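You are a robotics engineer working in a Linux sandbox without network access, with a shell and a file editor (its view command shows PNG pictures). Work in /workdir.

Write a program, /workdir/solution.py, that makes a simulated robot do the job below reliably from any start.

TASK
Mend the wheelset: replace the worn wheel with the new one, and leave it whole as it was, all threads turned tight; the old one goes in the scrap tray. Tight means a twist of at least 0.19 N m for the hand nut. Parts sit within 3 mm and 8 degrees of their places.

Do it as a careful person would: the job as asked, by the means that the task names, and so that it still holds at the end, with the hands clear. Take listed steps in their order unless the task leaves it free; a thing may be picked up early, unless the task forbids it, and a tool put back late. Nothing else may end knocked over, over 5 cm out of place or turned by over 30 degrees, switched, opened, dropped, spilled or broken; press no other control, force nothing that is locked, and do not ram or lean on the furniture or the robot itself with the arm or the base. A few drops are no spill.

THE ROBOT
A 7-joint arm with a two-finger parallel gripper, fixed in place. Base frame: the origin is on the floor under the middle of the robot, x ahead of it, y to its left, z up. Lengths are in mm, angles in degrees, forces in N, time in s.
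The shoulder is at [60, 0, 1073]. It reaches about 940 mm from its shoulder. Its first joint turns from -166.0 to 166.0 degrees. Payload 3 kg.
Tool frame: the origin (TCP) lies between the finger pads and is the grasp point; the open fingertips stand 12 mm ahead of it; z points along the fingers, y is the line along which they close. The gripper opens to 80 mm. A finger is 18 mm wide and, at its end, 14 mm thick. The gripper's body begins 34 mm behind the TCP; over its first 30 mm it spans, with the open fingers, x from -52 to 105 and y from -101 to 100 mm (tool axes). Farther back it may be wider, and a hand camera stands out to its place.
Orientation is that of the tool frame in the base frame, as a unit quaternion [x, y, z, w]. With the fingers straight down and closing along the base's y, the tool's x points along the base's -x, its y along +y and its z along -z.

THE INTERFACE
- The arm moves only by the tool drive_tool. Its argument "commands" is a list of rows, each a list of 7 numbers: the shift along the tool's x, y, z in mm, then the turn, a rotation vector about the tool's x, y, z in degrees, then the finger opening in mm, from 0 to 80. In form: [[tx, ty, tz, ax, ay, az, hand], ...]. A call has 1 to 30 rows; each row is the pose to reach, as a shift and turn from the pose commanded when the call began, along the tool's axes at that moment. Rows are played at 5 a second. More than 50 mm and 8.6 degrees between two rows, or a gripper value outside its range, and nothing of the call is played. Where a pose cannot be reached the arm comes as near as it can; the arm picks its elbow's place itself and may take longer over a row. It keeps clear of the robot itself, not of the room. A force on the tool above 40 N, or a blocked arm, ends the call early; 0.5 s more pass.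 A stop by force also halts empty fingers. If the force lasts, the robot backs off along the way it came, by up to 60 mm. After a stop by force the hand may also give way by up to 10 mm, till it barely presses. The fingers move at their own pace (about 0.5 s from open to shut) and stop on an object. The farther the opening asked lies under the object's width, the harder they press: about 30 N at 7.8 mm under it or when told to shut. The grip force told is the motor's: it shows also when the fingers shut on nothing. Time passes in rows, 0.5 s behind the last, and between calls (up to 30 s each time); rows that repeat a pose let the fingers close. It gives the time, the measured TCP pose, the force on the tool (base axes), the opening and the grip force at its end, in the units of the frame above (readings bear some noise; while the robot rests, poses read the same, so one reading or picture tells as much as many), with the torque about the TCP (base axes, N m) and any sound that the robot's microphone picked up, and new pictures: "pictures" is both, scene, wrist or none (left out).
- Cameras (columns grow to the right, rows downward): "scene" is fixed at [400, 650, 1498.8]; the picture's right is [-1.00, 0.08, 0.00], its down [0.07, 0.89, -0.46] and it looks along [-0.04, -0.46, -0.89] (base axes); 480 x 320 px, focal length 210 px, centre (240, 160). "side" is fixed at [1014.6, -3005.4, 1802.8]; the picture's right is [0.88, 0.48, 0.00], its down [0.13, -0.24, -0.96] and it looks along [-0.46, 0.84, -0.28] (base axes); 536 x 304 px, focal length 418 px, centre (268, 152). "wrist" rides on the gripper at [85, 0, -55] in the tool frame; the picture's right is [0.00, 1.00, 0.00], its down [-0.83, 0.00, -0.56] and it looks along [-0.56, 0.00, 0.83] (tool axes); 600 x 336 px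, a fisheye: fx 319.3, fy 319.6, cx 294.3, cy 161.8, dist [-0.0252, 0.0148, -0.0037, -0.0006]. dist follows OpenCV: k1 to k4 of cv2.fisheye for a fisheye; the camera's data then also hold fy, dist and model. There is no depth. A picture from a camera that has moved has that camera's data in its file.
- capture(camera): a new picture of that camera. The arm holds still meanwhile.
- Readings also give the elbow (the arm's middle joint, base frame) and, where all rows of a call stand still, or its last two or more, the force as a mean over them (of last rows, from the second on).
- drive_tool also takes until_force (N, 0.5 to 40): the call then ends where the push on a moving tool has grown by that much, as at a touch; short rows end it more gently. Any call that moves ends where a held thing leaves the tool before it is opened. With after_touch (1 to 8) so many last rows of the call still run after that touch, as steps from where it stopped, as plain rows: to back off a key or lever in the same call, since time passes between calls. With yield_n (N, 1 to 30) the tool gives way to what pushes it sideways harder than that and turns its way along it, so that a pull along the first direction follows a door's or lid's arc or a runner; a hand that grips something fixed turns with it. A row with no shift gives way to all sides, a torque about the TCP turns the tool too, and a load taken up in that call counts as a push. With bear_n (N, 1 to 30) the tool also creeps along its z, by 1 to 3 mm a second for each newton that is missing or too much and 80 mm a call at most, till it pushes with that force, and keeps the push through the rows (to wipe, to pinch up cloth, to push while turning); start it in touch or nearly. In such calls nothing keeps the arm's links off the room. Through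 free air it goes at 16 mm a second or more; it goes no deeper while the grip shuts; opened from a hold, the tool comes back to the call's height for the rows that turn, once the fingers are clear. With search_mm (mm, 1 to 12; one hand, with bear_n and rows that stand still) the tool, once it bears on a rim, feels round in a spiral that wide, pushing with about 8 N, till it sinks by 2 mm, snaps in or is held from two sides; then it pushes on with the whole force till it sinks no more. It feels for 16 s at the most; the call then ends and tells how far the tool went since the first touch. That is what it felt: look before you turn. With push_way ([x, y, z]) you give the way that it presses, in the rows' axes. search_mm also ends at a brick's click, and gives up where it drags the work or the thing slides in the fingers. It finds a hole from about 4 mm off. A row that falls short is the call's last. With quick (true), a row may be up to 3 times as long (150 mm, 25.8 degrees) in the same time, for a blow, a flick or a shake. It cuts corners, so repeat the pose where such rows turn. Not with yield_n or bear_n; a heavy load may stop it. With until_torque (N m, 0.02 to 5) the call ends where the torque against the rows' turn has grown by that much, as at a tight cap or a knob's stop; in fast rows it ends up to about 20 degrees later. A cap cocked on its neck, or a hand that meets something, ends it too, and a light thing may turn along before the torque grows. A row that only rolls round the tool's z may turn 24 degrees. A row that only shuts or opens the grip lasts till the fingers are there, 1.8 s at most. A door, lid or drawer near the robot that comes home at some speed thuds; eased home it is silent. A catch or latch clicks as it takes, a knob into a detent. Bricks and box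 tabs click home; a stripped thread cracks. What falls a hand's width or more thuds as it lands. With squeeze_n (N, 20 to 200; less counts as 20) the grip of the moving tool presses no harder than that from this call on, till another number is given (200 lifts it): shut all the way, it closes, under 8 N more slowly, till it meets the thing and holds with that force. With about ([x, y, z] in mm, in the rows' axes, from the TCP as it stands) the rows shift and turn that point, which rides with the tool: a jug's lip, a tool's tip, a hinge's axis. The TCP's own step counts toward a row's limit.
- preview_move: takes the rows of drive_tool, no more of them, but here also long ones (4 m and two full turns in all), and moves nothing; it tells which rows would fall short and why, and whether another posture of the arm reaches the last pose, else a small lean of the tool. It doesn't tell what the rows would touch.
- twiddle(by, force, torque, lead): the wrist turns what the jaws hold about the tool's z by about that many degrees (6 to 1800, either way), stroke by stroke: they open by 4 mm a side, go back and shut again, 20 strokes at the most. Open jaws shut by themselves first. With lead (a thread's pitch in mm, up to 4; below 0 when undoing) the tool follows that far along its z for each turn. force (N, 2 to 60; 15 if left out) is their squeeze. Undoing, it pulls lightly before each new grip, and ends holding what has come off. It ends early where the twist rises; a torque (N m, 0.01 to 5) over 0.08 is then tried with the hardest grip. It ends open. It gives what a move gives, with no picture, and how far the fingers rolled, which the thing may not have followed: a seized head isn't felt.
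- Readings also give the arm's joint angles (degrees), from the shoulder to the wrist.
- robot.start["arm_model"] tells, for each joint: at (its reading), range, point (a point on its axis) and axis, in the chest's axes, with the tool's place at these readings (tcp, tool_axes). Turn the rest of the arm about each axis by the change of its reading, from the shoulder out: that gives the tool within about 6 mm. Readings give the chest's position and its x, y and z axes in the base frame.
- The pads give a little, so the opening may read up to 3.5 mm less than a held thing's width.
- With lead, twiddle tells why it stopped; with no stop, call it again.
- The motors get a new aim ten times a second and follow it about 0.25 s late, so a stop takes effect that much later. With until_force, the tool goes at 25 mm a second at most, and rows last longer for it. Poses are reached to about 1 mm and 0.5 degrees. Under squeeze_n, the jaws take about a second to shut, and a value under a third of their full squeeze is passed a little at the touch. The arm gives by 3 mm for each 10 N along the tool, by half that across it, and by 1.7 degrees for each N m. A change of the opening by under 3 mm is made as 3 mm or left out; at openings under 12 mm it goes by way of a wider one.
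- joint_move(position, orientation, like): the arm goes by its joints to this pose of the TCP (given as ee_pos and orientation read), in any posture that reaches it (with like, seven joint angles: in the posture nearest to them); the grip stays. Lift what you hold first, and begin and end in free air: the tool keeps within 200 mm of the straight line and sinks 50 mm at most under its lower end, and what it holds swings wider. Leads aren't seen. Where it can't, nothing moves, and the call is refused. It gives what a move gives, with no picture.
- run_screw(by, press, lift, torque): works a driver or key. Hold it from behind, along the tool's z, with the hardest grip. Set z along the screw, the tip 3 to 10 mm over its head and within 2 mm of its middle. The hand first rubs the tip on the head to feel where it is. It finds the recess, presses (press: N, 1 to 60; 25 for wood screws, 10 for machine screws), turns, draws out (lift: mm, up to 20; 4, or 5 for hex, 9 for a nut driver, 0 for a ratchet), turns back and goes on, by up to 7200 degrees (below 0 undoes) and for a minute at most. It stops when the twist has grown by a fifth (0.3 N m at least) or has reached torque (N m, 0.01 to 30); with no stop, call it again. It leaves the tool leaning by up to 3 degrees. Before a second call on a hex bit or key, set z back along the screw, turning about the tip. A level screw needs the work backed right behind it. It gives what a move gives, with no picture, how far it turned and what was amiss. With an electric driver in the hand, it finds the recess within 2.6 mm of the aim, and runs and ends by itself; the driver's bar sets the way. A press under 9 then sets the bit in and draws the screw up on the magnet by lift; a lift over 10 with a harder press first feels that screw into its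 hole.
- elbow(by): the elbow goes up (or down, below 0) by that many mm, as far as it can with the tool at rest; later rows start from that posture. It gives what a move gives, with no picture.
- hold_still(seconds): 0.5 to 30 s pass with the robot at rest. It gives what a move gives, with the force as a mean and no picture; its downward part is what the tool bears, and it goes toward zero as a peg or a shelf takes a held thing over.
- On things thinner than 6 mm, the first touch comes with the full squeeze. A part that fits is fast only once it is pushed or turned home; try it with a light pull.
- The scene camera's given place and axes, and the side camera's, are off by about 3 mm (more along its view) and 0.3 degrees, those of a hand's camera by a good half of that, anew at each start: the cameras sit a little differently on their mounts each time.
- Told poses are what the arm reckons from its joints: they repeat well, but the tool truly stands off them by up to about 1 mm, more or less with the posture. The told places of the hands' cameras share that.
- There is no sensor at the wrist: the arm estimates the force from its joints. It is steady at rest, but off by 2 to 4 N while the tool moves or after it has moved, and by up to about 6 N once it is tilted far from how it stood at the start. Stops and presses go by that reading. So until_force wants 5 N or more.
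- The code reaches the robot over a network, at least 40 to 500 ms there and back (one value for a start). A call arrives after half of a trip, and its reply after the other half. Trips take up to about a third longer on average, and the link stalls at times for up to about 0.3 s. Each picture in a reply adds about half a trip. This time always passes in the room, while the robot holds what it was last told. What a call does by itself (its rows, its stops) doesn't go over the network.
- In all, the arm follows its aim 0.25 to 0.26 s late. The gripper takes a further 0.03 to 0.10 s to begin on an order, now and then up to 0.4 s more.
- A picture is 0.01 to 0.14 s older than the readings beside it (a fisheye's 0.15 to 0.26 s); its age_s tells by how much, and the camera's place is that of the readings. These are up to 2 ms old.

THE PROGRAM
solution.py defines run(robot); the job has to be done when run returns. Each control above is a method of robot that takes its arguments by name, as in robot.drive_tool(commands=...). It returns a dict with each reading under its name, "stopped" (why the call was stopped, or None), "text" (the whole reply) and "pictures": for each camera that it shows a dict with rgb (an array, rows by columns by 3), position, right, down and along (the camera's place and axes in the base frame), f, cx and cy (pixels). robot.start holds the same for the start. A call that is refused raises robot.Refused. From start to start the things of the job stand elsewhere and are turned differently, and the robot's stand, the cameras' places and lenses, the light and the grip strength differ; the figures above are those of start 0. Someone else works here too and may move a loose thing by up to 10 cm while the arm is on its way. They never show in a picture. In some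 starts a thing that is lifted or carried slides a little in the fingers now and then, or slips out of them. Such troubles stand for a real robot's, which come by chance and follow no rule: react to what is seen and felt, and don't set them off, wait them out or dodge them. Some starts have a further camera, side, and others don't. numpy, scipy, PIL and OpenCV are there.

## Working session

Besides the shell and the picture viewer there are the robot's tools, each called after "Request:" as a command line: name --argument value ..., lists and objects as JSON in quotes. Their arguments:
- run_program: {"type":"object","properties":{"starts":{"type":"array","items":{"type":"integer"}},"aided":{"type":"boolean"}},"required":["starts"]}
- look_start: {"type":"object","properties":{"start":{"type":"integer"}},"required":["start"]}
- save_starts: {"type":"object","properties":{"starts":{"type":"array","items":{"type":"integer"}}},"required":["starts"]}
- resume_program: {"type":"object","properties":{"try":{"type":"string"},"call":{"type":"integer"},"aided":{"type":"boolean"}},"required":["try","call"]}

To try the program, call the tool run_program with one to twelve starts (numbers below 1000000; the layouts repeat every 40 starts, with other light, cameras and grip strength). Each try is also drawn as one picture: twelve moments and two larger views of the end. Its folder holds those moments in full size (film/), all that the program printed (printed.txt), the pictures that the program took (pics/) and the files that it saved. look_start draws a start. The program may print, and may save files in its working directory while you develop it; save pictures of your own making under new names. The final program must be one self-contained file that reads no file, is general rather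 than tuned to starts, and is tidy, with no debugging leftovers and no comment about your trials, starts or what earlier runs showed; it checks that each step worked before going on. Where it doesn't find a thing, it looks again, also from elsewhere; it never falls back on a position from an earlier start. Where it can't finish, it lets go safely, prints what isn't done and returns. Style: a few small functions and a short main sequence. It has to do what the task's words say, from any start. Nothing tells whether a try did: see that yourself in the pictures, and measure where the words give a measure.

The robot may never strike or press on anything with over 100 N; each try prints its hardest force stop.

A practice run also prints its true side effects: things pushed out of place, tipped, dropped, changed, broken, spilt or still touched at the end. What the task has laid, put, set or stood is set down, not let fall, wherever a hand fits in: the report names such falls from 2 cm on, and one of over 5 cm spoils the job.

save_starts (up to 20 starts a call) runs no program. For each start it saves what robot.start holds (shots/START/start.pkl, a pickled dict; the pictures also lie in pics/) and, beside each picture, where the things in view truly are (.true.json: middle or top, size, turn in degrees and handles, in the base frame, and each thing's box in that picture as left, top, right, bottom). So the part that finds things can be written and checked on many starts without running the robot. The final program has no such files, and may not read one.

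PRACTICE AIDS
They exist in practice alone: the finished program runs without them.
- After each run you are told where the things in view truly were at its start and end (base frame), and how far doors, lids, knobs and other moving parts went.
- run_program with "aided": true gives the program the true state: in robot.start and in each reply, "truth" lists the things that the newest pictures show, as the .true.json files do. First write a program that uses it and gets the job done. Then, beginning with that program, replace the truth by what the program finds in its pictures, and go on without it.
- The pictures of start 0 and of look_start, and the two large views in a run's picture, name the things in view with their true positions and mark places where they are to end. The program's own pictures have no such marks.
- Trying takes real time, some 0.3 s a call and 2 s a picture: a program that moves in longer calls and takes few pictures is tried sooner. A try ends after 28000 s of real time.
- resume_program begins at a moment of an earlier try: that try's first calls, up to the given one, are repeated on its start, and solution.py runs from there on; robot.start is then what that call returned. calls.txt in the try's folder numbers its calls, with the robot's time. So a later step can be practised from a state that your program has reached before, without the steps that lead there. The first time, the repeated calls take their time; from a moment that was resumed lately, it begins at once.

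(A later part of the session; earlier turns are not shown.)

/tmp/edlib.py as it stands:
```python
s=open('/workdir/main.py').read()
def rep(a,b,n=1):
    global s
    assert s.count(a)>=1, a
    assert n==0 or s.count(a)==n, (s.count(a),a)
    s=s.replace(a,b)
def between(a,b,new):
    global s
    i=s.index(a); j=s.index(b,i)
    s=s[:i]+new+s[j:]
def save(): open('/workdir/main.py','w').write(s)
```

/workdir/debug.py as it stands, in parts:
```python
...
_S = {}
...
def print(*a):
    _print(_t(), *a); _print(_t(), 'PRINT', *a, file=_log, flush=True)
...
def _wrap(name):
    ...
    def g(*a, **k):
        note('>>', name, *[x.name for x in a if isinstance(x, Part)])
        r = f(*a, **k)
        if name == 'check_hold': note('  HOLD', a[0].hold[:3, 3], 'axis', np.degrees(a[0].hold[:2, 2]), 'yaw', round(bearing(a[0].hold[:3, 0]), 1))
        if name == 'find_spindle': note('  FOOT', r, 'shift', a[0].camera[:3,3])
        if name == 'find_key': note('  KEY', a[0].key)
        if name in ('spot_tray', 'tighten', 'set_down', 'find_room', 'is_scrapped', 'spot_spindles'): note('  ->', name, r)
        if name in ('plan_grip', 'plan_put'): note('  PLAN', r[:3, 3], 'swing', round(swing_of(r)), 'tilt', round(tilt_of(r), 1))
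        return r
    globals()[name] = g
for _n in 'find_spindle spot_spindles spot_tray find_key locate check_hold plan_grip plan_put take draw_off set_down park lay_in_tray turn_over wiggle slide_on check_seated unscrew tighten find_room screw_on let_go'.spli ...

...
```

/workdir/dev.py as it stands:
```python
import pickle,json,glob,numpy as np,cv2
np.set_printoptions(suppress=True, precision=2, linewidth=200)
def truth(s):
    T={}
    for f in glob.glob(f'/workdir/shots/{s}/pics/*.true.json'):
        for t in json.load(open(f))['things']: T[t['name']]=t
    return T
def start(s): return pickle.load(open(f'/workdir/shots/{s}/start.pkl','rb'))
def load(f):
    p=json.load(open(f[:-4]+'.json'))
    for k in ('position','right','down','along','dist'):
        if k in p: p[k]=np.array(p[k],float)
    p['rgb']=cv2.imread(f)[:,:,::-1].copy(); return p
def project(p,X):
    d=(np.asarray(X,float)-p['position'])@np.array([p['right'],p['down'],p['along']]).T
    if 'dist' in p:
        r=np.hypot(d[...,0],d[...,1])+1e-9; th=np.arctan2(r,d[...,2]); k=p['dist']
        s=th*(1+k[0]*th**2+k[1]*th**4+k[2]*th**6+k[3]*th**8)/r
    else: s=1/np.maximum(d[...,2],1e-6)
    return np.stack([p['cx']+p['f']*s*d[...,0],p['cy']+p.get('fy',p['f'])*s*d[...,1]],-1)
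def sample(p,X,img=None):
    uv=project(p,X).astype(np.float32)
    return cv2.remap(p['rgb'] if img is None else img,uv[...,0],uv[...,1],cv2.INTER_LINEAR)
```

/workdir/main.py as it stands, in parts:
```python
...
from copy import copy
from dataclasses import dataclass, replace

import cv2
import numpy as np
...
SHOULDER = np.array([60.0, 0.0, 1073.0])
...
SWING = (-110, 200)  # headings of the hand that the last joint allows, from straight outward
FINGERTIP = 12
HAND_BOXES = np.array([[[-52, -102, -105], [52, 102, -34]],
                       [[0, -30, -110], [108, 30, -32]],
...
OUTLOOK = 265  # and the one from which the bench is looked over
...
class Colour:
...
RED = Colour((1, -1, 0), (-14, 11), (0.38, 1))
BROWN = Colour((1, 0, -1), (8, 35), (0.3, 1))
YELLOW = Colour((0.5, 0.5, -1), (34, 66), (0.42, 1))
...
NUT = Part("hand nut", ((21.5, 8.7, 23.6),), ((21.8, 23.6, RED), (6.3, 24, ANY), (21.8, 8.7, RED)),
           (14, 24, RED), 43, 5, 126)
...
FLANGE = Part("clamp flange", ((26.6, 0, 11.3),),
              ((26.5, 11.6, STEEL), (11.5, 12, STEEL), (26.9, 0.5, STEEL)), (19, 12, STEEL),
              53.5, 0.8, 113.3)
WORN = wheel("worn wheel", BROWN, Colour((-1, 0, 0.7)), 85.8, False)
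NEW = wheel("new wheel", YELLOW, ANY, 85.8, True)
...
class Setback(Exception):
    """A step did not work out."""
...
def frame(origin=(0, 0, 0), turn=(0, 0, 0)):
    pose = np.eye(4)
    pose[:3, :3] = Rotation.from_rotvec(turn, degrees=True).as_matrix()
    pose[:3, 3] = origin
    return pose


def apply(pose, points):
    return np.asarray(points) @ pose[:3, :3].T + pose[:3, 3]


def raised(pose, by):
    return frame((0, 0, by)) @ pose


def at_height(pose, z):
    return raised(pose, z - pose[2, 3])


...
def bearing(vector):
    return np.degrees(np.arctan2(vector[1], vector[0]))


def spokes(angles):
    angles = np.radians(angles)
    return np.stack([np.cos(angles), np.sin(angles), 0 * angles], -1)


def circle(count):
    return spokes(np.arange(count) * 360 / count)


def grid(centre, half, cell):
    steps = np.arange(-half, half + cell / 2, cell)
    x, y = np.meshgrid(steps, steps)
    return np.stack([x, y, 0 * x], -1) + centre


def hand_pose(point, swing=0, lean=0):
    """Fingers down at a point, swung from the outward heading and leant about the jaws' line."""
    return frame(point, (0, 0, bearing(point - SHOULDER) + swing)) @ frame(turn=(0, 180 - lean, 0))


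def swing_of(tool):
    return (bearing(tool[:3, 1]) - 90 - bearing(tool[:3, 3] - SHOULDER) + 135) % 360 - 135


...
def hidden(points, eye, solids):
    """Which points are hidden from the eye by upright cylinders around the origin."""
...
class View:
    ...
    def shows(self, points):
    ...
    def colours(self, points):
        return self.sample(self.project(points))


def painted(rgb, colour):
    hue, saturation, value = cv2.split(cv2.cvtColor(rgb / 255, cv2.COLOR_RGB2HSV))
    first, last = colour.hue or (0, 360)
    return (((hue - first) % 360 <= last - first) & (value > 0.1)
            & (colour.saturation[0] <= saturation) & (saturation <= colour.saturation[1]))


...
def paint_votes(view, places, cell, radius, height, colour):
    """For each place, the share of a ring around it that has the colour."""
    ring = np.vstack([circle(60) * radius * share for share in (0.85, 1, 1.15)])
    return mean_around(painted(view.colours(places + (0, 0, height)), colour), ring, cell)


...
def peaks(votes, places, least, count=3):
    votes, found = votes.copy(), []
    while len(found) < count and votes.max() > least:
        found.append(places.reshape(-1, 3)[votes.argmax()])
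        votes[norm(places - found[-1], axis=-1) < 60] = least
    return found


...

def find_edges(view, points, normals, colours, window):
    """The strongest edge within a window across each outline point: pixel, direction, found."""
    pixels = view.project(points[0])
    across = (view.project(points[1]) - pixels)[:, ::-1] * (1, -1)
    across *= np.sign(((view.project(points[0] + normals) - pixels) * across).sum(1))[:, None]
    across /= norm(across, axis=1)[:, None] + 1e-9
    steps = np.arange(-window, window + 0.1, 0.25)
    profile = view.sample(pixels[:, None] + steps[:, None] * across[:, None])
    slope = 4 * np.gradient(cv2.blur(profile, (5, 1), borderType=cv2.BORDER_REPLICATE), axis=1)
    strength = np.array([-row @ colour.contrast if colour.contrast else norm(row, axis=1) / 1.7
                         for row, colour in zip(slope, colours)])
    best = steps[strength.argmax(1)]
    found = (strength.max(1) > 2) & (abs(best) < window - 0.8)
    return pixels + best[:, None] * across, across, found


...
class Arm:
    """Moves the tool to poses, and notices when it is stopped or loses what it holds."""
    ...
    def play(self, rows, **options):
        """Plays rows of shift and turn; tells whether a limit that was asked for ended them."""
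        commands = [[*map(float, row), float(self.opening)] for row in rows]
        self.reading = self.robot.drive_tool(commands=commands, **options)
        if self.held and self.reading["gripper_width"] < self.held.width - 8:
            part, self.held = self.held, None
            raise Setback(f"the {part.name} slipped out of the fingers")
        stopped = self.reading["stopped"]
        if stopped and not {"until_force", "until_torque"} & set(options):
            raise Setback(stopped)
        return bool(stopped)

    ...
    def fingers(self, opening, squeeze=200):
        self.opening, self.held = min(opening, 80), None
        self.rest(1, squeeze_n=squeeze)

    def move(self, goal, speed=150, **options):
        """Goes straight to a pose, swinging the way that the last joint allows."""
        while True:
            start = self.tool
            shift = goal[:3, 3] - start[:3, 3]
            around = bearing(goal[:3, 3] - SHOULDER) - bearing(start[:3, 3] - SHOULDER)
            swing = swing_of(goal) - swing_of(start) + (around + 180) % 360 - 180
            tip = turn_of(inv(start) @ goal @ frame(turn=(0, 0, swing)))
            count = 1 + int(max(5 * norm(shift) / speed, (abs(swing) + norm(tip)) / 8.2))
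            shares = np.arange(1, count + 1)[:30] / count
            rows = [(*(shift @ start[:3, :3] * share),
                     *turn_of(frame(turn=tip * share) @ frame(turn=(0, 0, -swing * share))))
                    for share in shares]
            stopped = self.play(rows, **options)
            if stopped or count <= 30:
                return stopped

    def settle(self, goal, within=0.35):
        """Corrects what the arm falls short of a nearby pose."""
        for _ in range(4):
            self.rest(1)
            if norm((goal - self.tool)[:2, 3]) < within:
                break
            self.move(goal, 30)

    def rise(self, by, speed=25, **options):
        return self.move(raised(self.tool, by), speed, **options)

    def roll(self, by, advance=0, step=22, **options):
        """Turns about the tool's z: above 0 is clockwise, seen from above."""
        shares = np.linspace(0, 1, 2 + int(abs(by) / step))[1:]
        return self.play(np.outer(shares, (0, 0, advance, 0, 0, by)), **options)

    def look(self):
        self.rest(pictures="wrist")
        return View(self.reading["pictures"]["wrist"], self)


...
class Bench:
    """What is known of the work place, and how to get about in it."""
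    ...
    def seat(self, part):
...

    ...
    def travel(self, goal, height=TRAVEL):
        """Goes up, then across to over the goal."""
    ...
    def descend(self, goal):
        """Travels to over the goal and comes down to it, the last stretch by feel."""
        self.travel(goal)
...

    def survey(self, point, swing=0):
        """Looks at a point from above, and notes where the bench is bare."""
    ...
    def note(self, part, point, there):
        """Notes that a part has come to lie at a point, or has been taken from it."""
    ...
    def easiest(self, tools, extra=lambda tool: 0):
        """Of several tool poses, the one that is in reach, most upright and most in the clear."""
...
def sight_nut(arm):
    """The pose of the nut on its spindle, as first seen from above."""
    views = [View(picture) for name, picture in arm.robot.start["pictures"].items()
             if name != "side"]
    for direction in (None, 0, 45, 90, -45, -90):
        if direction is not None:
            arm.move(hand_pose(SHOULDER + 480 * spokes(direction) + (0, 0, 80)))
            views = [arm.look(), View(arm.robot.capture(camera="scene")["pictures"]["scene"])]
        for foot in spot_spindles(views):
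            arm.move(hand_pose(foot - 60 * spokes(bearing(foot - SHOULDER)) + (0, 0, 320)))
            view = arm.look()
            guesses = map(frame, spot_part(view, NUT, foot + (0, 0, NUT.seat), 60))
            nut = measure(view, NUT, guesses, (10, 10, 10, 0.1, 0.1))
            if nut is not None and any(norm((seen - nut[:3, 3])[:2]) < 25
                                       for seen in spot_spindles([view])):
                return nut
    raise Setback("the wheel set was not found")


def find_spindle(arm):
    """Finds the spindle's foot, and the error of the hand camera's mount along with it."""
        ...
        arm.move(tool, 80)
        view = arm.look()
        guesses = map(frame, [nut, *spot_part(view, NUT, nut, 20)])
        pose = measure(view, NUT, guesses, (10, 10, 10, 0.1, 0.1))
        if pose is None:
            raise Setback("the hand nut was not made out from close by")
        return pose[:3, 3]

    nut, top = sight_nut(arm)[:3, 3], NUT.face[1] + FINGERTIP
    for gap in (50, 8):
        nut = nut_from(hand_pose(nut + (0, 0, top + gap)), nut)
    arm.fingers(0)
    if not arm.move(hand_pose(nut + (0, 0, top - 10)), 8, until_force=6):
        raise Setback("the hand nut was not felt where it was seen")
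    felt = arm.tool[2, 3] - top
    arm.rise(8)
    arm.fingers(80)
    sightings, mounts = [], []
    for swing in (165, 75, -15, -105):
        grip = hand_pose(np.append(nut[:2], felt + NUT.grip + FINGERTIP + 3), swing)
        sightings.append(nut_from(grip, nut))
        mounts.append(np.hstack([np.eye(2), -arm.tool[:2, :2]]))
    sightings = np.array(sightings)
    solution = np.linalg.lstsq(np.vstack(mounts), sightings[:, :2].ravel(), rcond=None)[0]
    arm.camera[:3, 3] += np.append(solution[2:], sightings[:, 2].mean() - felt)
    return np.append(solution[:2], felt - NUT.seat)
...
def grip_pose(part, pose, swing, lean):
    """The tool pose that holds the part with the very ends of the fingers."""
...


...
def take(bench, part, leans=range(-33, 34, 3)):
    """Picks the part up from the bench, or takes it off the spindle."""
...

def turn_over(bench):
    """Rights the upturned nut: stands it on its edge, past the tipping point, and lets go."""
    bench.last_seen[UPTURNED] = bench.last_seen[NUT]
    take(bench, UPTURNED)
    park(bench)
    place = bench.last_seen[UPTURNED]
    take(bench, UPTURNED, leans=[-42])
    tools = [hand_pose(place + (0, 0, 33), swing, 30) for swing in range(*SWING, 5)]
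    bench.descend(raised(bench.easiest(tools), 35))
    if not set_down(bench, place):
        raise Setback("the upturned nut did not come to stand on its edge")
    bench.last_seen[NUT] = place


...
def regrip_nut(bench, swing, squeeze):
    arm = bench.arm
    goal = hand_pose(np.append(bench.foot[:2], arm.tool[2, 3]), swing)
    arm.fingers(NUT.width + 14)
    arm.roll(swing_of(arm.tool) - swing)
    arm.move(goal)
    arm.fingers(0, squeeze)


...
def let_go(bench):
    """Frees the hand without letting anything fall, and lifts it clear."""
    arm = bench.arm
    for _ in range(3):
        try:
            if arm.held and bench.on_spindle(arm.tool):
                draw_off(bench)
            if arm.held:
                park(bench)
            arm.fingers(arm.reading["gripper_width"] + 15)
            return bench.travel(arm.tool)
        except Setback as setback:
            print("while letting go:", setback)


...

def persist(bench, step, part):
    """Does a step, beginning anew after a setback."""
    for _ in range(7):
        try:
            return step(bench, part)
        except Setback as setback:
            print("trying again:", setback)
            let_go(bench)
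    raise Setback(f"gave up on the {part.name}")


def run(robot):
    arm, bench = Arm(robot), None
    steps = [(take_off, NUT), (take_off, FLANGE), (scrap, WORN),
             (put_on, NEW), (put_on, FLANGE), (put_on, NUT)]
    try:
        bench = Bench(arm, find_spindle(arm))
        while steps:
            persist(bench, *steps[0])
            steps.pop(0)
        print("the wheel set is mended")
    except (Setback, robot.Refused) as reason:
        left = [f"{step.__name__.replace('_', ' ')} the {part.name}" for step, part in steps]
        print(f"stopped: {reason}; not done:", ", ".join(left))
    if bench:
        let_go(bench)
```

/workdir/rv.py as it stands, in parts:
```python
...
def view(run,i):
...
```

View /workdir/v/a.png

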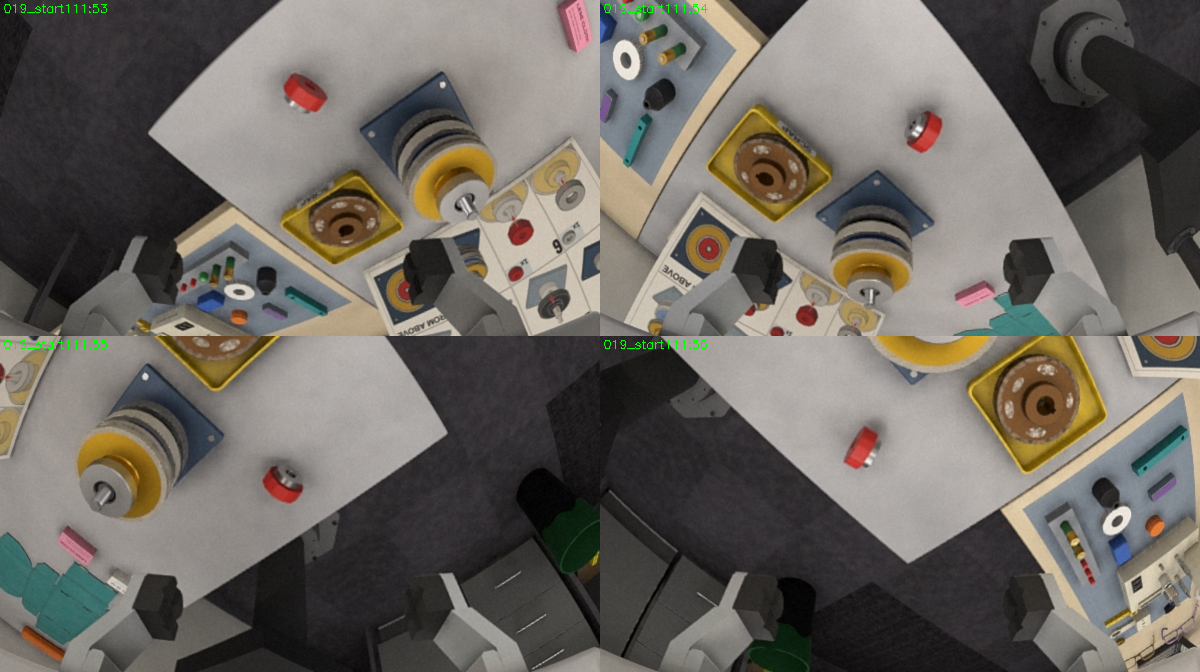

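```bash
cd /workdir && python3 - <<'E'
exec(open('/tmp/edlib.py').read())
# bounded, checked moves
rep('''        stopped = self.reading["stopped"]
        if stopped and not''','''        if "out of reach" in self.reading["text"]:
            raise Setback("the arm fell short of a pose")
        stopped = self.reading["stopped"]
        if stopped and not''')
rep('''        while True:
            start = self.tool''','''        for _ in range(8):
            start = self.tool''')
rep('''            if stopped or count <= 30:
                return stopped
''','''            if stopped or count <= 30:
                return stopped
        raise Setback("the arm makes no headway")

    def face(self, direction):
        """From free air, goes to a high pose in a direction, with the elbow up."""
        pose = hand_pose(SHOULDER + 480 * spokes(direction) + (0, 0, 80))
        try:
            self.reading = self.robot.joint_move(
                position=pose[:3, 3].tolist(), like=[float(direction), *UPRIGHT],
                orientation=Rotation.from_matrix(pose[:3, :3]).as_quat().tolist())
        except self.robot.Refused:
            self.move(pose)
''')
rep('''FINGERTIP = 12
''','''UPRIGHT = (-15, 0, 120, 0, 75, 0)  # joints 2 to 7 with the elbow up and the fingers down
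FINGERTIP = 12
''')
rep('''            arm.move(hand_pose(SHOULDER + 480 * spokes(direction) + (0, 0, 80)))
            views''','''            arm.face(direction)
            views''')
rep('''            arm.move(hand_pose(foot - 60 * spokes(bearing(foot - SHOULDER)) + (0, 0, 320)))
''','''            arm.face(bearing(foot - SHOULDER))
            arm.move(hand_pose(foot - 60 * spokes(bearing(foot - SHOULDER)) + (0, 0, 320)))
''')
# no creep below the nut
rep('''    goal = hand_pose(np.append(bench.foot[:2], arm.tool[2, 3]), swing)
    arm.fingers(NUT.width + 14)''','''    lowest = grip_pose(NUT, bench.seat(NUT), swing, 0)
    goal = at_height(lowest, max(lowest[2, 3], arm.tool[2, 3]))
    arm.fingers(NUT.width + 14)''')
# nut on its edge
rep('''def find_edges(view,''','''def spot_edgewise(view, centre):
    """The pose of a nut that stands on its edge right below, with x toward its hub, or None."""
    places = grid(centre, 45, 1)
    rim = places[painted(view.colours(places), RED)]
    if not 400 < len(rim) < 1200:
        return None
    spread, axes = np.linalg.eigh(np.cov(rim[:, :2].T))
    if spread[1] < 2.5 * spread[0]:
        return None
    hub = grid((0, 0, 0), 18, 1) * (0.1, 1, 0) + (13, 0, 0)
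    return max((frame(rim.mean(0), (0, 0, bearing(side * axes[:, 0]))) for side in (1, -1)),
               key=lambda pose: view.colours(apply(pose, hub))[..., 1].std())


def find_edges(view,''')
rep('''def turn_over(bench):''','''def tip_over(bench):
    """Pushes the nut over onto its hub if it stands on its edge, and tells whether it did."""
    arm, places = bench.arm, bench.places + (0, 0, 30)
    votes = paint_votes(bench.survey(bench.last_seen[NUT]), places, bench.CELL, 4, 0, RED)
    for spot in peaks(votes * (norm(places - SHOULDER, axis=-1) < 850), places, 0.9):
        pose = spot_edgewise(bench.survey(spot), spot)
        if pose is not None:
            tool = bench.easiest([hand_pose(pose[:3, 3] + (0, 0, FINGERTIP + 3), swing)
                                  for swing in range(*SWING, 5)])
            arm.fingers(0)
            bench.descend(frame(-32 * pose[:3, 0]) @ tool)
            arm.move(frame(22 * pose[:3, 0]) @ tool, 20, until_force=10)
            bench.last_seen[NUT] = spot
            return True
    return False


def turn_over(bench):''')
rep('''        turn_over(bench)
        take(bench, part)''','''        if not tip_over(bench):
            turn_over(bench)
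        take(bench, part)''')
rep('''            return bench.travel(arm.tool)
''','''            bench.travel(arm.tool, OUTLOOK)
            return arm.face(bearing(bench.foot - SHOULDER))
''')
between('def persist(','    if bench:\n        let_go','''def persist(step, recover):
    """Does a step, beginning anew after a setback."""
    for _ in range(7):
        try:
            return step()
        except Setback as setback:
            print("setback:", setback)
            recover()
    raise Setback("too many setbacks")


def run(robot):
    arm, bench = Arm(robot), None
    steps = [(take_off, NUT), (take_off, FLANGE), (scrap, WORN),
             (put_on, NEW), (put_on, FLANGE), (put_on, NUT)]
    try:
        bench = Bench(arm, persist(partial(find_spindle, arm), partial(arm.rise, 120, 100)))
        for step, part in list(steps):
            persist(partial(step, bench, part), partial(let_go, bench))
            steps.pop(0)
        print("the wheel set is mended")
    except (Setback, robot.Refused) as reason:
        left = [f"{step.__name__.replace('_', ' ')} the {part.name}" for step, part in steps]
        print(f"stopped: {reason}; not done:", ", ".join(left))
''')
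rep('''from dataclasses import dataclass, replace
''','''from dataclasses import dataclass, replace
from functools import partial
''')
rep('''    nut, top = sight_nut(arm)[:3, 3],''','''    arm.fingers(80)
    nut, top = sight_nut(arm)[:3, 3],''')
save()
E
cat > t5.py <<'E'
from rv import *
run='019_start111'
for i in range(53,73):
    v,m=view(run,i)
    places=M.grid(np.array([390,623,770.]),400,2.5)
    votes=M.paint_votes(v,places,2.5,4,0,M.RED)
    sp=M.peaks(votes*(np.linalg.norm(places-M.SHOULDER,axis=-1)<850),places,0.9)
    out=[]
    for s in sp:
        p=M.spot_edgewise(v,s)
        pl=M.grid(s,45,1); n=M.painted(v.colours(pl),M.RED).sum()
        out.append((np.int32(s[:2]).tolist(),int(n),None if p is None else (np.int32(p[:2,3]).tolist(),round(M.bearing(p[:3,0])))))
    print(i,'eye off',round(np.linalg.norm(v.eye[:2]-(467,483))),out)
E
python3 t5.py
```

```text
53 eye off 126 [([460, 463], 1069, ([461, 478], 9)), ([152, 575], 702, ([150, 589], -15))]
54 eye off 165 [([467, 463], 900, ([462, 478], 25)), ([167, 578], 1000, ([168, 595], -12))]
55 eye off 183 [([460, 468], 989, ([461, 482], 5)), ([170, 595], 1048, None)]
56 eye off 147 [([465, 468], 877, ([461, 484], 20))]
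57 eye off 20 []
58 eye off 153 []
59 eye off 251 []
60 eye off 286 [([447, 465], 1848, None)]
61 eye off 101 [([460, 463], 1112, None), ([162, 573], 230, None)]
62 eye off 274 [([447, 458], 1775, None), ([130, 625], 808, None)]
63 eye off 99 [([460, 463], 1119, None), ([162, 573], 339, None)]
64 eye off 154 [([460, 460], 1194, None), ([152, 573], 719, ([147, 586], -26))]
65 eye off 126 [([460, 463], 1073, ([461, 478], 9)), ([155, 575], 638, ([151, 590], -12))]
66 eye off 166 [([467, 463], 911, ([462, 477], 25)), ([167, 578], 959, ([168, 595], -11))]
67 eye off 182 [([462, 465], 974, ([461, 482], 4)), ([170, 595], 979, None)]
68 eye off 146 [([465, 468], 875, ([462, 483], 20))]
69 eye off 20 []
70 eye off 153 []
71 eye off 251 []
72 eye off 286 [([450, 465], 1840, None)]
```

```bash
cd /workdir && cat > t6.py <<'E'
from rv import *
import glob
# saturation of the nut (view 0) and of everything else that passes for red, over many lightings
for r in sorted(glob.glob('runs/01[6-9]_*')):
    run=r.split('/')[-1]
    if '103' in run: continue
    import re
    foot=np.array([float(x) for x in re.search(r'FOOT \[([^\]]*)\]',open(r+'/log.txt').read()).group(1).split()])
    v,m=view(run,7)
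    ring=v.colours(np.array([foot+(0,0,150)+14*M.circle(40)]))
    hsv=cv2.cvtColor(ring/255,cv2.COLOR_RGB2HSV)[0]
    places=M.grid(foot+(0,0,18),330,2.5); rgb=v.colours(places)
    ok=M.painted(rgb,M.RED)&v.shows(places)&(np.linalg.norm(places-M.SHOULDER,axis=-1)<850)&~M.hidden(places-foot,v.eye-foot,[(60,0,160)])
    s=cv2.cvtColor(rgb/255,cv2.COLOR_RGB2HSV)[...,1][ok]
    print(run,'nut',np.round(np.percentile(hsv[:,1],[10,50]),2),'other',len(s),np.round(np.percentile(s,[50,90]),2) if len(s)>10 else '',end=' | ')
E
python3 t6.py
```

```text
016_start0 nut [0.63 0.64] other 0  | 016_start15 nut [0.6  0.63] other 0  | 016_start16 nut [0.59 0.61] other 0  | 016_start20 nut [0.61 0.63] other 0  | 016_start22 nut [0.63 0.64] other 0  | 016_start30 nut [0.62 0.64] other 0  | 016_start33 nut [0.65 0.66] other 0  | 016_start35 nut [0.63 0.65] other 1  | 016_start36 nut [0.65 0.66] other 11 [0.41 0.44] | 016_start37 nut [0.68 0.7 ] other 0  | 016_start38 nut [0.45 0.58] other 0  | 016_start6 nut [0.55 0.58] other 0  | 017_start0 nut [0.63 0.64] other 0  | 017_start15 nut [0.6  0.62] other 0  | 017_start38 nut [0.58 0.61] other 0  | 017_start56 nut [0.61 0.63] other 0  | 017_start60 nut [0.58 0.6 ] other 0  | 017_start73 nut [0.62 0.64] other 0  | 017_start75 nut [0.65 0.67] other 13 [0.39 0.41] | 017_start77 nut [0.69 0.7 ] other 75 [0.43 0.44] | 018_start41 nut [0.67 0.69] other 25 [0.41 0.43] | 018_start43 nut [0.66 0.68] other 0  | 018_start44 nut [0.72 0.73] other 113 [0.42 0.43] | 018_start47 nut [0.62 0.64] other 0  | 018_start48 nut [0.59 0.61] other 0  | 018_start50 nut [0.72 0.73] other 0  | 018_start51 nut [0.59 0.61] other 25 [0.4  0.41] | 018_start52 nut [0.62 0.65] other 207 [0.73 0.77] | 019_start100 nut [0.64 0.66] other 0  | 019_start101 nut [0.71 0.72] other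 0  | 019_start102 nut [0.62 0.65] other 0  | 019_start104 nut [0.63 0.65] other 8  | 019_start105 nut [0.59 0.62] other 0  | 019_start106 nut [0.63 0.65] other 0  | 019_start107 nut [0.6  0.62] other 0  | 019_start108 nut [0.6  0.62] other 0  | 019_start109 nut [0.69 0.71] other 370 [0.4  0.44] | 019_start110 nut [0.61 0.64] other 0  | 019_start111 nut [0.68 0.69] other 68 [0.42 0.42] | 
```

```bash
cd /workdir && python3 - <<'E'
exec(open('/tmp/edlib.py').read())
rep('''BROWN = Colour(''','''DEEP_RED = replace(RED, saturation=(0.52, 1))
BROWN = Colour(''')
rep('''    rim = places[painted(view.colours(places), RED)]
    if not 400 < len(rim) < 1200:''','''    rim = places[painted(view.colours(places), DEEP_RED)]
    if not 350 < len(rim) < 1300:''')
rep('2.5 * spread[0]','1.8 * spread[0]')
rep('''stands on its edge right below, with''','''stands on its edge, with''')
rep('''bench.CELL, 4, 0, RED)''','''bench.CELL, 4, 0, DEEP_RED)''')
rep('''        pose = spot_edgewise(bench.survey(spot), spot)
''','''        bench.travel(hand_pose(spot), OUTLOOK)
        pose = spot_edgewise(arm.look(), spot)
''')
save()
E
sed -i 's/2.5,4,0,M.RED/2.5,4,0,M.DEEP_RED/; s/colours(pl),M.RED/colours(pl),M.DEEP_RED/' t5.py && python3 t5.py | head -12
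sed -i "s/lay_in_tray turn_over/lay_in_tray tip_over spot_edgewise turn_over/; s/'spot_tray', 'tighten'/'spot_tray', 'spot_edgewise', 'tighten'/" debug.py
cat >> debug.py <<'E'

_face = Arm.face
def face(self, d):
    _S['arm'] = self
    _face(self, d); note('  FACE', round(d), self.reading['ee_pos'], np.int32(self.reading['joint angles']), self.reading['stopped'])
Arm.face = face
_play3 = Arm.play
def play3(self, rows, **o):
    if _S.get('n', 0) > 1300: raise SystemExit('too long')
    return _play3(self, rows, **o)
Arm.play = play3
E
cat > edge.py <<'E'

# ======== practice: stands the nut on its edge, then fetches it
def run(robot):
    arm = Arm(robot)
    bench = Bench(arm, find_spindle(arm))
    persist(partial(take_off, bench, NUT), partial(let_go, bench))
    for k in range(2):
        place = bench.last_seen[NUT]
        take(bench, NUT, leans=[-52])
        tools = [hand_pose(place + (0, 0, 33), swing, 34) for swing in range(*SWING, 5)]
        bench.descend(raised(bench.easiest(tools), 35))
        arm.move(raised(arm.tool, -50), 10, until_force=7)
        arm.fingers(70); arm.rise(40)
        let_go(bench)
        print([t for t in arm.look().arm.reading['truth'] if t['name'] == 'hand nut'])
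        print('tipped', tip_over(bench))
        persist(partial(take_off, bench, NUT), partial(let_go, bench))
    let_go(bench)
E
cat main.py debug.py edge.py > solution.py && python3 -c "import solution"
```

```text
53 eye off 126 [([462, 463], 931, ([462, 479], 11))]
54 eye off 165 [([467, 463], 789, ([462, 477], 25))]
55 eye off 183 [([460, 468], 860, ([461, 482], 5))]
56 eye off 147 [([465, 468], 740, ([462, 484], 20))]
57 eye off 20 []
58 eye off 153 []
59 eye off 251 []
60 eye off 286 [([450, 465], 1702, None)]
61 eye off 101 [([460, 463], 1008, ([461, 479], 9))]
62 eye off 274 [([445, 460], 1635, None)]
63 eye off 99 [([460, 465], 1006, ([462, 479], 11))]
64 eye off 154 [([457, 463], 1069, ([461, 478], 5))]
```

Request:
run_program --starts '[103,235,208,224]' --aided true

```text
start 103: the program crashed; ended at 4 s after 3 calls; force stops 0; side effects: none; picture: runs/025_start103/film.png
truly, at the start (base frame, mm): roughing wheel middle [190.0, 723.0, 784.0], turned 0.0 degrees; polishing wheel middle [190.0, 723.0, 812.0], turned 0.0 degrees; new wheel middle [47.0, 656.0, 754.0], turned -85.0 degrees; clamp flange middle [190.0, 723.0, 859.0], turned 0.0 degrees; hand nut middle [190.0, 723.0, 878.0], turned 0.0 degrees; worn wheel middle [190.0, 723.0, 840.0], turned 0.0 degrees; scrap tray top [347.0, 768.0, 744.0], turned -180.0 degrees; teal mailer right front ear middle [-245.0, 568.0, 741.0], turned to -0.0 degrees (shut 90.0, open 0.0); spray carton middle [-80.0, 598.0, 751.0], turned 90.0 degrees
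truly, at the end (base frame, mm): roughing wheel middle [190.0, 723.0, 784.0], turned 0.0 degrees; polishing wheel middle [190.0, 723.0, 812.0], turned 0.0 degrees; new wheel middle [47.0, 656.0, 754.0], turned -85.0 degrees; clamp flange middle [190.0, 723.0, 859.0], turned 0.0 degrees; hand nut middle [190.0, 723.0, 878.0], turned 0.0 degrees; worn wheel middle [190.0, 723.0, 840.0], turned 0.0 degrees; scrap tray top [347.0, 768.0, 744.0], turned -180.0 degrees; spray carton middle [-80.0, 598.0, 751.0], turned 90.0 degrees; teal mailer right front ear middle [-245.0, 568.0, 741.0], turned to -0.0 degrees (shut 90.0, open 0.0)
truly, parts that move: teal mailer right front ear turns from 90 (shut) to 0 (open) degrees: -0 at the start, -0 to -0 on the way, -0 at the end
Traceback (most recent call last):
  File "solution.py", line 458, in face
    self.reading = self.robot.joint_move(
                   ~~~~~~~~~~~~~~~~~~~~~^
Refused: it found no way there; nothing moved

During handling of the above exception, another exception occurred:

Traceback (most recent call last):
  File "solution.py", line 1190, in run
    bench = Bench(arm, find_spindle(arm))
                       ~~~~~~~~~~~~^^^^^
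  File "solution.py", line 1156, in g
    r = f(*a, **k)
  File "solution.py", line 649, in find_spindle
    nut, top = sight_nut(arm)[:3, 3], NUT.face[1] + FINGERTIP
               ~~~~~~~~~^^^^^
  File "solution.py", line 626, in sight_nut
    arm.face(bearing(foot - SHOULDER))
    ~~~~~~~~^^^^^^^^^^^^^^^^^^^^^^^^^^
  File "solution.py", line 1179, in face
    _face(self, d); note('  FACE', round(d), self.reading['ee_pos'], np.int32(self.reading['joint angles']), self.reading['stopped'])
    ~~~~~^^^^^^^^^
  File "solution.py", line 462, in face
    self.move(pose)
    ~~~~~~~~~^^^^^^
  File "solution.py", line 449, in move
    stopped = self.play(rows, **options)
  File "solution.py", line 1184, in play3
    return _play3(self, rows, **o)
  File "solution.py", line 1124, in play
    try: return _play(self, rows, **o)
                ~~~~~^^^^^^^^^^^^^^^^^
  File "solution.py", line 423, in play
    raise Setback("the arm fell short of a pose")
<run_path>.Setback: the arm fell short of a pose

start 235: the program crashed; ended at 187 s after 109 calls; force stops 0; side effects: none; picture: runs/025_start235/film.png
truly, at the start (base frame, mm): roughing wheel middle [695.0, -257.0, 784.0], turned -135.0 degrees; polishing wheel middle [695.0, -257.0, 812.0], turned -135.0 degrees; new wheel middle [879.0, -198.0, 754.0], turned -141.0 degrees; clamp flange middle [695.0, -257.0, 859.0], turned -135.0 degrees; hand nut middle [695.0, -257.0, 878.0], turned -135.0 degrees; worn wheel middle [695.0, -257.0, 840.0], turned -135.0 degrees; scrap tray top [616.0, -400.0, 744.0], turned 45.0 degrees; battery middle [429.0, -514.0, 768.0], turned -135.0 degrees; battery middle [454.0, -489.0, 768.0], turned -135.0 degrees; target lamp middle [404.0, -539.0,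 756.0], turned -135.0 degrees; marker pin middle [382.0, -561.0, 757.0], turned -135.0 degrees; marker pin middle [361.0, -583.0, 757.0], turned -135.0 degrees; parts stand middle [399.0, -544.0, 748.0], turned -135.0 degrees; marker pin middle [339.0, -604.0, 757.0], turned -135.0 degrees; lens stop middle [511.0, -539.0, 762.0], turned -135.0 degrees
truly, at the end (base frame, mm): roughing wheel middle [695.0, -257.0, 784.0], turned -135.0 degrees; polishing wheel middle [695.0, -257.0, 812.0], turned -135.0 degrees; new wheel middle [879.0, -198.0, 754.0], turned -141.0 degrees; clamp flange middle [695.0, -257.0, 859.0], turned -135.0 degrees; hand nut middle [690.0, -96.0, 752.0], turned 20.0 degrees; worn wheel middle [695.0, -257.0, 840.0], turned -135.0 degrees; scrap tray top [616.0, -400.0, 744.0], turned 45.0 degrees; spray carton middle [798.0, 23.0, 751.0], turned -45.0 degrees; cloth carton middle [881.0, -64.0, 749.0], turned -45.0 degrees; teal mailer right inner wall middle [899.0, 43.0, 741.0], turned to 0.0 degrees (shut 90.0, open 0.0); teal mailer right wall top middle [923.0, 67.0, 741.0], turned to 0.0 degrees (shut 90.0, open 0.0); scrap tray middle [616.0, -400.0, 750.0], turned -135.0 degrees; teal mailer right outer wall middle [948.0, 92.0, 741.0], turned to -0.0 degrees (shut 90.0, open 0.0); teal mailer right front ear middle [893.0, 160.0, 741.0], turned to -0.0 degrees (shut 90.0, open 0.0); teal mailer right back ear middle [1016.0, 38.0, 741.0], turned to 0.0 degrees (shut 90.0, open 0.0); leaflet middle [937.0, -441.0, 873.0], turned -131.0 degrees
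truly, parts that move: teal mailer right inner wall turns from 90 (shut) to 0 (open) degrees: 0 at the start, 0 to 0 on the way, 0 at the end; teal mailer right wall top turns from 90 (shut) to 0 (open) degrees: 0 at the start, 0 to 0 on the way, 0 at the end; teal mailer right outer wall turns from 90 (shut) to 0 (open) degrees: -0 at the start, -0 to -0 on the way, -0 at the end; teal mailer right front ear turns from 90 (shut) to 0 (open) degrees: -0 at the start, -0 to -0 on the way, -0 at the end; teal mailer right back ear turns from 90 (shut) to 0 (open) degrees: 0 at the start, 0 to 0 on the way, 0 at the end; teal mailer right lid wing turns from 90 (shut) to 0 (open) degrees: 0 at the start, 0 to 0 on the way, 0 at the end
Traceback (most recent call last):
  File "solution.py", line 1194, in run
    take(bench, NUT, leans=[-52])
    ~~~~^^^^^^^^^^^^^^^^^^^^^^^^^
  File "solution.py", line 1156, in g
    r = f(*a, **k)
  File "solution.py", line 800, in take
    pose, grip = approach(bench, part, leans)
                 ~~~~~~~~^^^^^^^^^^^^^^^^^^^^
  File "solution.py", line 788, in approach
    grip = plan_grip(bench, part, pose, leans)
  File "solution.py", line 1156, in g
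    r = f(*a, **k)
  File "solution.py", line 777, in plan_grip
    return bench.easiest([grip_pose(part, pose, swing, lean) for lean in leans
           ~~~~~~~~~~~~~^^^^^^^^^^^^^^^^^^^^^^^^^^^^^^^^^^^^^^^^^^^^^^^^^^^^^^
  File "solution.py", line 611, in easiest
    raise Setback("the hand has no room or reach there")
<run_path>.Setback: the hand has no room or reach there

start 208: the program crashed; ended at 203 s after 109 calls; force stops 0; side effects: none; picture: runs/025_start208/film.png
truly, at the start (base frame, mm): roughing wheel middle [363.0, 660.0, 784.0], turned -45.0 degrees; polishing wheel middle [363.0, 660.0, 812.0], turned -45.0 degrees; new wheel middle [240.0, 737.0, 754.0], turned -127.0 degrees; clamp flange middle [363.0, 660.0, 859.0], turned -45.0 degrees; hand nut middle [363.0, 660.0, 878.0], turned -45.0 degrees; worn wheel middle [363.0, 660.0, 840.0], turned -45.0 degrees; scrap tray top [506.0, 581.0, 744.0], turned 135.0 degrees
truly, at the end (base frame, mm): roughing wheel middle [363.0, 660.0, 784.0], turned -45.0 degrees; polishing wheel middle [363.0, 660.0, 812.0], turned -45.0 degrees; new wheel middle [240.0, 737.0, 754.0], turned -127.0 degrees; clamp flange middle [363.0, 660.0, 859.0], turned -45.0 degrees; hand nut middle [128.0, 678.0, 752.0], turned -38.0 degrees; worn wheel middle [363.0, 660.0, 840.0], turned -45.0 degrees; scrap tray top [506.0, 581.0, 744.0], turned 135.0 degrees; spray carton middle [83.0, 762.0, 751.0], turned 45.0 degrees; cloth carton middle [170.0, 846.0, 749.0], turned 45.0 degrees; teal mailer right inner wall middle [63.0, 863.0, 741.0], turned to 0.0 degrees (shut 90.0, open 0.0); teal mailer right wall top middle [39.0, 888.0, 741.0], turned to 0.0 degrees (shut 90.0,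 open 0.0); teal mailer right front ear middle [-54.0, 858.0, 741.0], turned to -0.0 degrees (shut 90.0, open 0.0); teal mailer right outer wall middle [14.0, 912.0, 741.0], turned to -0.0 degrees (shut 90.0, open 0.0); teal mailer right back ear middle [68.0, 981.0, 741.0], turned to 0.0 degrees (shut 90.0, open 0.0); teal mailer right lid wing middle [124.0, 1050.0, 741.0], turned to 0.0 degrees (shut 90.0, open 0.0); teal mailer front wall middle [-143.0, 946.0, 741.0], turned to 0.0 degrees (shut 90.0, open 0.0)
truly, parts that move: teal mailer right inner wall turns from 90 (shut) to 0 (open) degrees: 0 at the start, 0 to 0 on the way, 0 at the end; teal mailer right wall top turns from 90 (shut) to 0 (open) degrees: 0 at the start, 0 to 0 on the way, 0 at the end; teal mailer right front ear turns from 90 (shut) to 0 (open) degrees: -0 at the start, -0 to -0 on the way, -0 at the end; teal mailer right outer wall turns from 90 (shut) to 0 (open) degrees: -0 at the start, -0 to -0 on the way, -0 at the end; teal mailer right back ear turns from 90 (shut) to 0 (open) degrees: 0 at the start, 0 to 0 on the way, 0 at the end; teal mailer right lid wing turns from 90 (shut) to 0 (open) degrees: 0 at the start, 0 to 0 on the way, 0 at the end; teal mailer front wall turns from 90 (shut) to 0 (open) degrees: 0 at the start, 0 to 0 on the way, 0 at the end
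Traceback (most recent call last):
  File "solution.py", line 1194, in run
    take(bench, NUT, leans=[-52])
    ~~~~^^^^^^^^^^^^^^^^^^^^^^^^^
  File "solution.py", line 1156, in g
    r = f(*a, **k)
  File "solution.py", line 800, in take
    pose, grip = approach(bench, part, leans)
                 ~~~~~~~~^^^^^^^^^^^^^^^^^^^^
  File "solution.py", line 788, in approach
    grip = plan_grip(bench, part, pose, leans)
  File "solution.py", line 1156, in g
    r = f(*a, **k)
  File "solution.py", line 777, in plan_grip
    return bench.easiest([grip_pose(part, pose, swing, lean) for lean in leans
           ~~~~~~~~~~~~~^^^^^^^^^^^^^^^^^^^^^^^^^^^^^^^^^^^^^^^^^^^^^^^^^^^^^^
  File "solution.py", line 611, in easiest
    raise Setback("the hand has no room or reach there")
<run_path>.Setback: the hand has no room or reach there

start 224: the program crashed; ended at 186 s after 109 calls; force stops 0; side effects: none; picture: runs/025_start224/film.png
truly, at the start (base frame, mm): roughing wheel middle [723.0, 210.0, 784.0], turned -90.0 degrees; polishing wheel middle [723.0, 210.0, 812.0], turned -90.0 degrees; new wheel middle [739.0, 360.0, 754.0], turned -20.0 degrees; clamp flange middle [723.0, 210.0, 859.0], turned -90.0 degrees; hand nut middle [723.0, 210.0, 878.0], turned -90.0 degrees; worn wheel middle [723.0, 210.0, 840.0], turned -90.0 degrees; scrap tray top [768.0, 53.0, 744.0], turned 90.0 degrees; spray carton middle [598.0, 480.0, 751.0], turned 0.0 degrees; teal mailer right front ear middle [568.0, 645.0, 741.0], turned to -0.0 degrees (shut 90.0, open 0.0)
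truly, at the end (base frame, mm): roughing wheel middle [723.0, 210.0, 784.0], turned -90.0 degrees; polishing wheel middle [723.0, 210.0, 812.0], turned -90.0 degrees; new wheel middle [739.0, 360.0, 754.0], turned -20.0 degrees; clamp flange middle [723.0, 210.0, 859.0], turned -90.0 degrees; hand nut middle [618.0, 329.0, 752.0], turned 60.0 degrees; worn wheel middle [723.0, 210.0, 840.0], turned -90.0 degrees; scrap tray top [768.0, 53.0, 744.0], turned 90.0 degrees; spray carton middle [598.0, 480.0, 751.0], turned 0.0 degrees; cloth carton middle [718.0, 478.0, 749.0], turned 0.0 degrees; teal mailer right inner wall middle [655.0, 566.0, 741.0], turned to 0.0 degrees (shut 90.0, open 0.0); teal mailer right wall top middle [655.0, 600.0, 741.0], turned to 0.0 degrees (shut 90.0, open 0.0); teal mailer right outer wall middle [655.0, 635.0, 741.0], turned to -0.0 degrees (shut 90.0, open 0.0); scrap tray middle [768.0, 53.0, 750.0], turned -90.0 degrees; teal mailer right front ear middle [568.0, 645.0, 741.0], turned to -0.0 degrees (shut 90.0, open 0.0); teal mailer right back ear middle [742.0, 645.0, 741.0], turned to 0.0 degrees (shut 90.0, open 0.0); teal mailer right lid wing middle [830.0, 655.0, 741.0], turned to 0.0 degrees (shut 90.0, open 0.0)
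truly, parts that move: teal mailer right front ear turns from 90 (shut) to 0 (open) degrees: -0 at the start, -0 to -0 on the way, -0 at the end; teal mailer right inner wall turns from 90 (shut) to 0 (open) degrees: 0 at the start, 0 to 0 on the way, 0 at the end; teal mailer right wall top turns from 90 (shut) to 0 (open) degrees: 0 at the start, 0 to 0 on the way, 0 at the end; teal mailer right outer wall turns from 90 (shut) to 0 (open) degrees: -0 at the start, -0 to -0 on the way, -0 at the end; teal mailer right back ear turns from 90 (shut) to 0 (open) degrees: 0 at the start, 0 to 0 on the way, 0 at the end; teal mailer right lid wing turns from 90 (shut) to 0 (open) degrees: 0 at the start, 0 to 0 on the way, 0 at the end
Traceback (most recent call last):
  File "solution.py", line 1194, in run
    take(bench, NUT, leans=[-52])
    ~~~~^^^^^^^^^^^^^^^^^^^^^^^^^
  File "solution.py", line 1156, in g
    r = f(*a, **k)
  File "solution.py", line 800, in take
    pose, grip = approach(bench, part, leans)
                 ~~~~~~~~^^^^^^^^^^^^^^^^^^^^
  File "solution.py", line 788, in approach
    grip = plan_grip(bench, part, pose, leans)
  File "solution.py", line 1156, in g
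    r = f(*a, **k)
  File "solution.py", line 777, in plan_grip
    return bench.easiest([grip_pose(part, pose, swing, lean) for lean in leans
           ~~~~~~~~~~~~~^^^^^^^^^^^^^^^^^^^^^^^^^^^^^^^^^^^^^^^^^^^^^^^^^^^^^^
  File "solution.py", line 611, in easiest
    raise Setback("the hand has no room or reach there")
<run_path>.Setback: the hand has no room or reach there
```

```bash
cd /workdir && cat > exp.py <<'E'

def run(robot):
    arm = Arm(robot)
    def show(tag): print(tag, arm.reading['clock'], arm.reading['ee_pos'], round(swing_of(arm.tool)), np.int32(arm.reading['joint angles']), arm.reading['elbow'])
    def jm(pose, like):
        try:
            arm.reading = robot.joint_move(position=pose[:3, 3].tolist(), orientation=Rotation.from_matrix(pose[:3, :3]).as_quat().tolist(), **({'like': like} if like else {})); return True
        except robot.Refused as e: return False
    start, j0 = arm.tool, list(arm.reading['joint angles'])
    b0 = float(bearing(start[:3, 3] - SHOULDER))
    for b in (b0, 100., 80.):
        for r, z in ((480, 80), (600, 0), (440, 36)):
            for like in ([b, *UPRIGHT],):
                ok = jm(hand_pose(SHOULDER + r * spokes(b) + (0, 0, z)), like)
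                print(round(b), r, z, ok, np.int32(arm.reading['joint angles']) if ok else '', end=' | ')
                if ok:
                    back = jm(start, j0); print('back', back, np.int32(arm.reading['joint angles']))
    show('now')
    try:
        for k in range(4):
            arm.roll(-30); show('roll')
        arm.face(80); show('face')
    except Setback as e: show(str(e))
E
cat main.py exp.py > solution.py
```

```text
(no output)
```

Request:
run_program --starts '[103]' --aided true

```text
start 103: the program ran to its end; ended at 8 s after 15 calls; force stops 0; side effects: none; picture: runs/026_start103/film.png
truly, at the start (base frame, mm): roughing wheel middle [190.0, 723.0, 784.0], turned 0.0 degrees; polishing wheel middle [190.0, 723.0, 812.0], turned 0.0 degrees; new wheel middle [47.0, 656.0, 754.0], turned -85.0 degrees; clamp flange middle [190.0, 723.0, 859.0], turned 0.0 degrees; hand nut middle [190.0, 723.0, 878.0], turned 0.0 degrees; worn wheel middle [190.0, 723.0, 840.0], turned 0.0 degrees; scrap tray top [347.0, 768.0, 744.0], turned -180.0 degrees; teal mailer right front ear middle [-245.0, 568.0, 741.0], turned to -0.0 degrees (shut 90.0, open 0.0); spray carton middle [-80.0, 598.0, 751.0], turned 90.0 degrees
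truly, at the end (base frame, mm): roughing wheel middle [190.0, 723.0, 784.0], turned 0.0 degrees; polishing wheel middle [190.0, 723.0, 812.0], turned 0.0 degrees; new wheel middle [47.0, 656.0, 754.0], turned -85.0 degrees; clamp flange middle [190.0, 723.0, 859.0], turned 0.0 degrees; hand nut middle [190.0, 723.0, 878.0], turned 0.0 degrees; worn wheel middle [190.0, 723.0, 840.0], turned 0.0 degrees; scrap tray top [347.0, 768.0, 744.0], turned -180.0 degrees; spray carton middle [-80.0, 598.0, 751.0], turned 90.0 degrees; teal mailer right front ear middle [-245.0, 568.0, 741.0], turned to -0.0 degrees (shut 90.0, open 0.0)
truly, parts that move: teal mailer right front ear turns from 90 (shut) to 0 (open) degrees: -0 at the start, -0 to -0 on the way, -0 at the end
122 480 80 False  | 122 600 0 False  | 122 440 36 False  | 100 480 80 False  | 100 600 0 False  | 100 440 36 False  | 80 480 80 False  | 80 600 0 False  | 80 440 36 False  | now 0.0 [-171.1, 372.7, 1108.7] -122 [ 58 -37  53 132  30  74  96] [-77.2, -95.9, 1353.1]
roll 1.7 [-171.3, 372.7, 1108.9] -92 [ 61 -35  51 133  28  72  67] [-64.0, -92.9, 1360.1]
roll 2.6 [-171.1, 372.9, 1109.0] -61 [ 61 -35  51 133  28  72  37] [-65.0, -93.0, 1360.0]
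roll 3.7 [-171.1, 372.9, 1109.2] -32 [ 62 -34  51 133  27  72   8] [-61.2, -93.2, 1361.9]
roll 4.7 [-170.9, 372.6, 1108.8] -1 [ 62 -35  51 133  28  72 -21] [-62.0, -93.1, 1361.0]
the arm fell short of a pose 7.6 [-73.4, 403.4, 1122.4] -1 [  9 -86  55 128  64 114 -53] [-259.9, 18.1, 1136.9]
```

```bash
cd /workdir && ls runs/026_start103/film | head -20; python3 - <<'E'
import pickle,glob,numpy as np
for n in (23,63,103,143,235,208,227,207,36,5,7):
    s=pickle.load(open(f'shots/{n}/start.pkl','rb'))
    print(n, s['ee_pos'], np.int32(s['joint angles']), s['pictures']['scene']['position'])
import cv2
a=cv2.imread('runs/026_start103/film.png'); print(a.shape)
cv2.imwrite('v/a.png', a[a.shape[0]//2:])
E
```

```text
00_0s.png
01_0s.png
02_0s.png
03_8s.png
04_8s.png
05_8s.png
06_8s.png
07_8s.png
08_8s.png
09_8s.png
10_8s.png
11_8s.png
23 [381.3, 272.5, 1133.4] [ 39 -24   1 134   0  69  40] [ 220.   650.  1498.8]
63 [-181.1, 461.2, 1165.7] [118  -7  -1 113   0  74 117] [ 220.   500.  1498.9]
103 [-171.1, 372.7, 1108.7] [ 58 -37  53 132  30  74  96] [  50.   650.  1498.8]
143 [-128.3, 467.9, 1130.5] [ 77 -11  32 120   6  69 106] [  50.   650.  1498.8]
235 [297.4, -383.3, 1125.8] [ -2 -29 -47 129 -22  72 -39] [ 400.  -650.  1498.8]
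208 [-73.9, 442.6, 1073.3] [ 70 -17  34 134  11  61  97] [ 400.   500.  1498.8]
227 [-88.3, 477.2, 1132.2] [ 72 -12  32 121   7  69 101] [ 220.   650.  1498.8]
207 [-110.4, -478.8, 1069.3] [-105   -6   -3  126    0   60 -109] [ 220.  -650.  1498.8]
36 [-88.8, 455.2, 1075.7] [ 65 -15  40 131  11  61  99] [ 220.   650.  1498.9]
5 [-85.3, 451.2, 1152.4] [ 69 -19  34 123  11  73  98] [ 220.   650.  1498.8]
7 [381.8, -299.3, 1076.7] [  6 -27 -45 137 -21  64 -25] [ 220.  -650.  1498.9]
(1000, 1280, 3)
```

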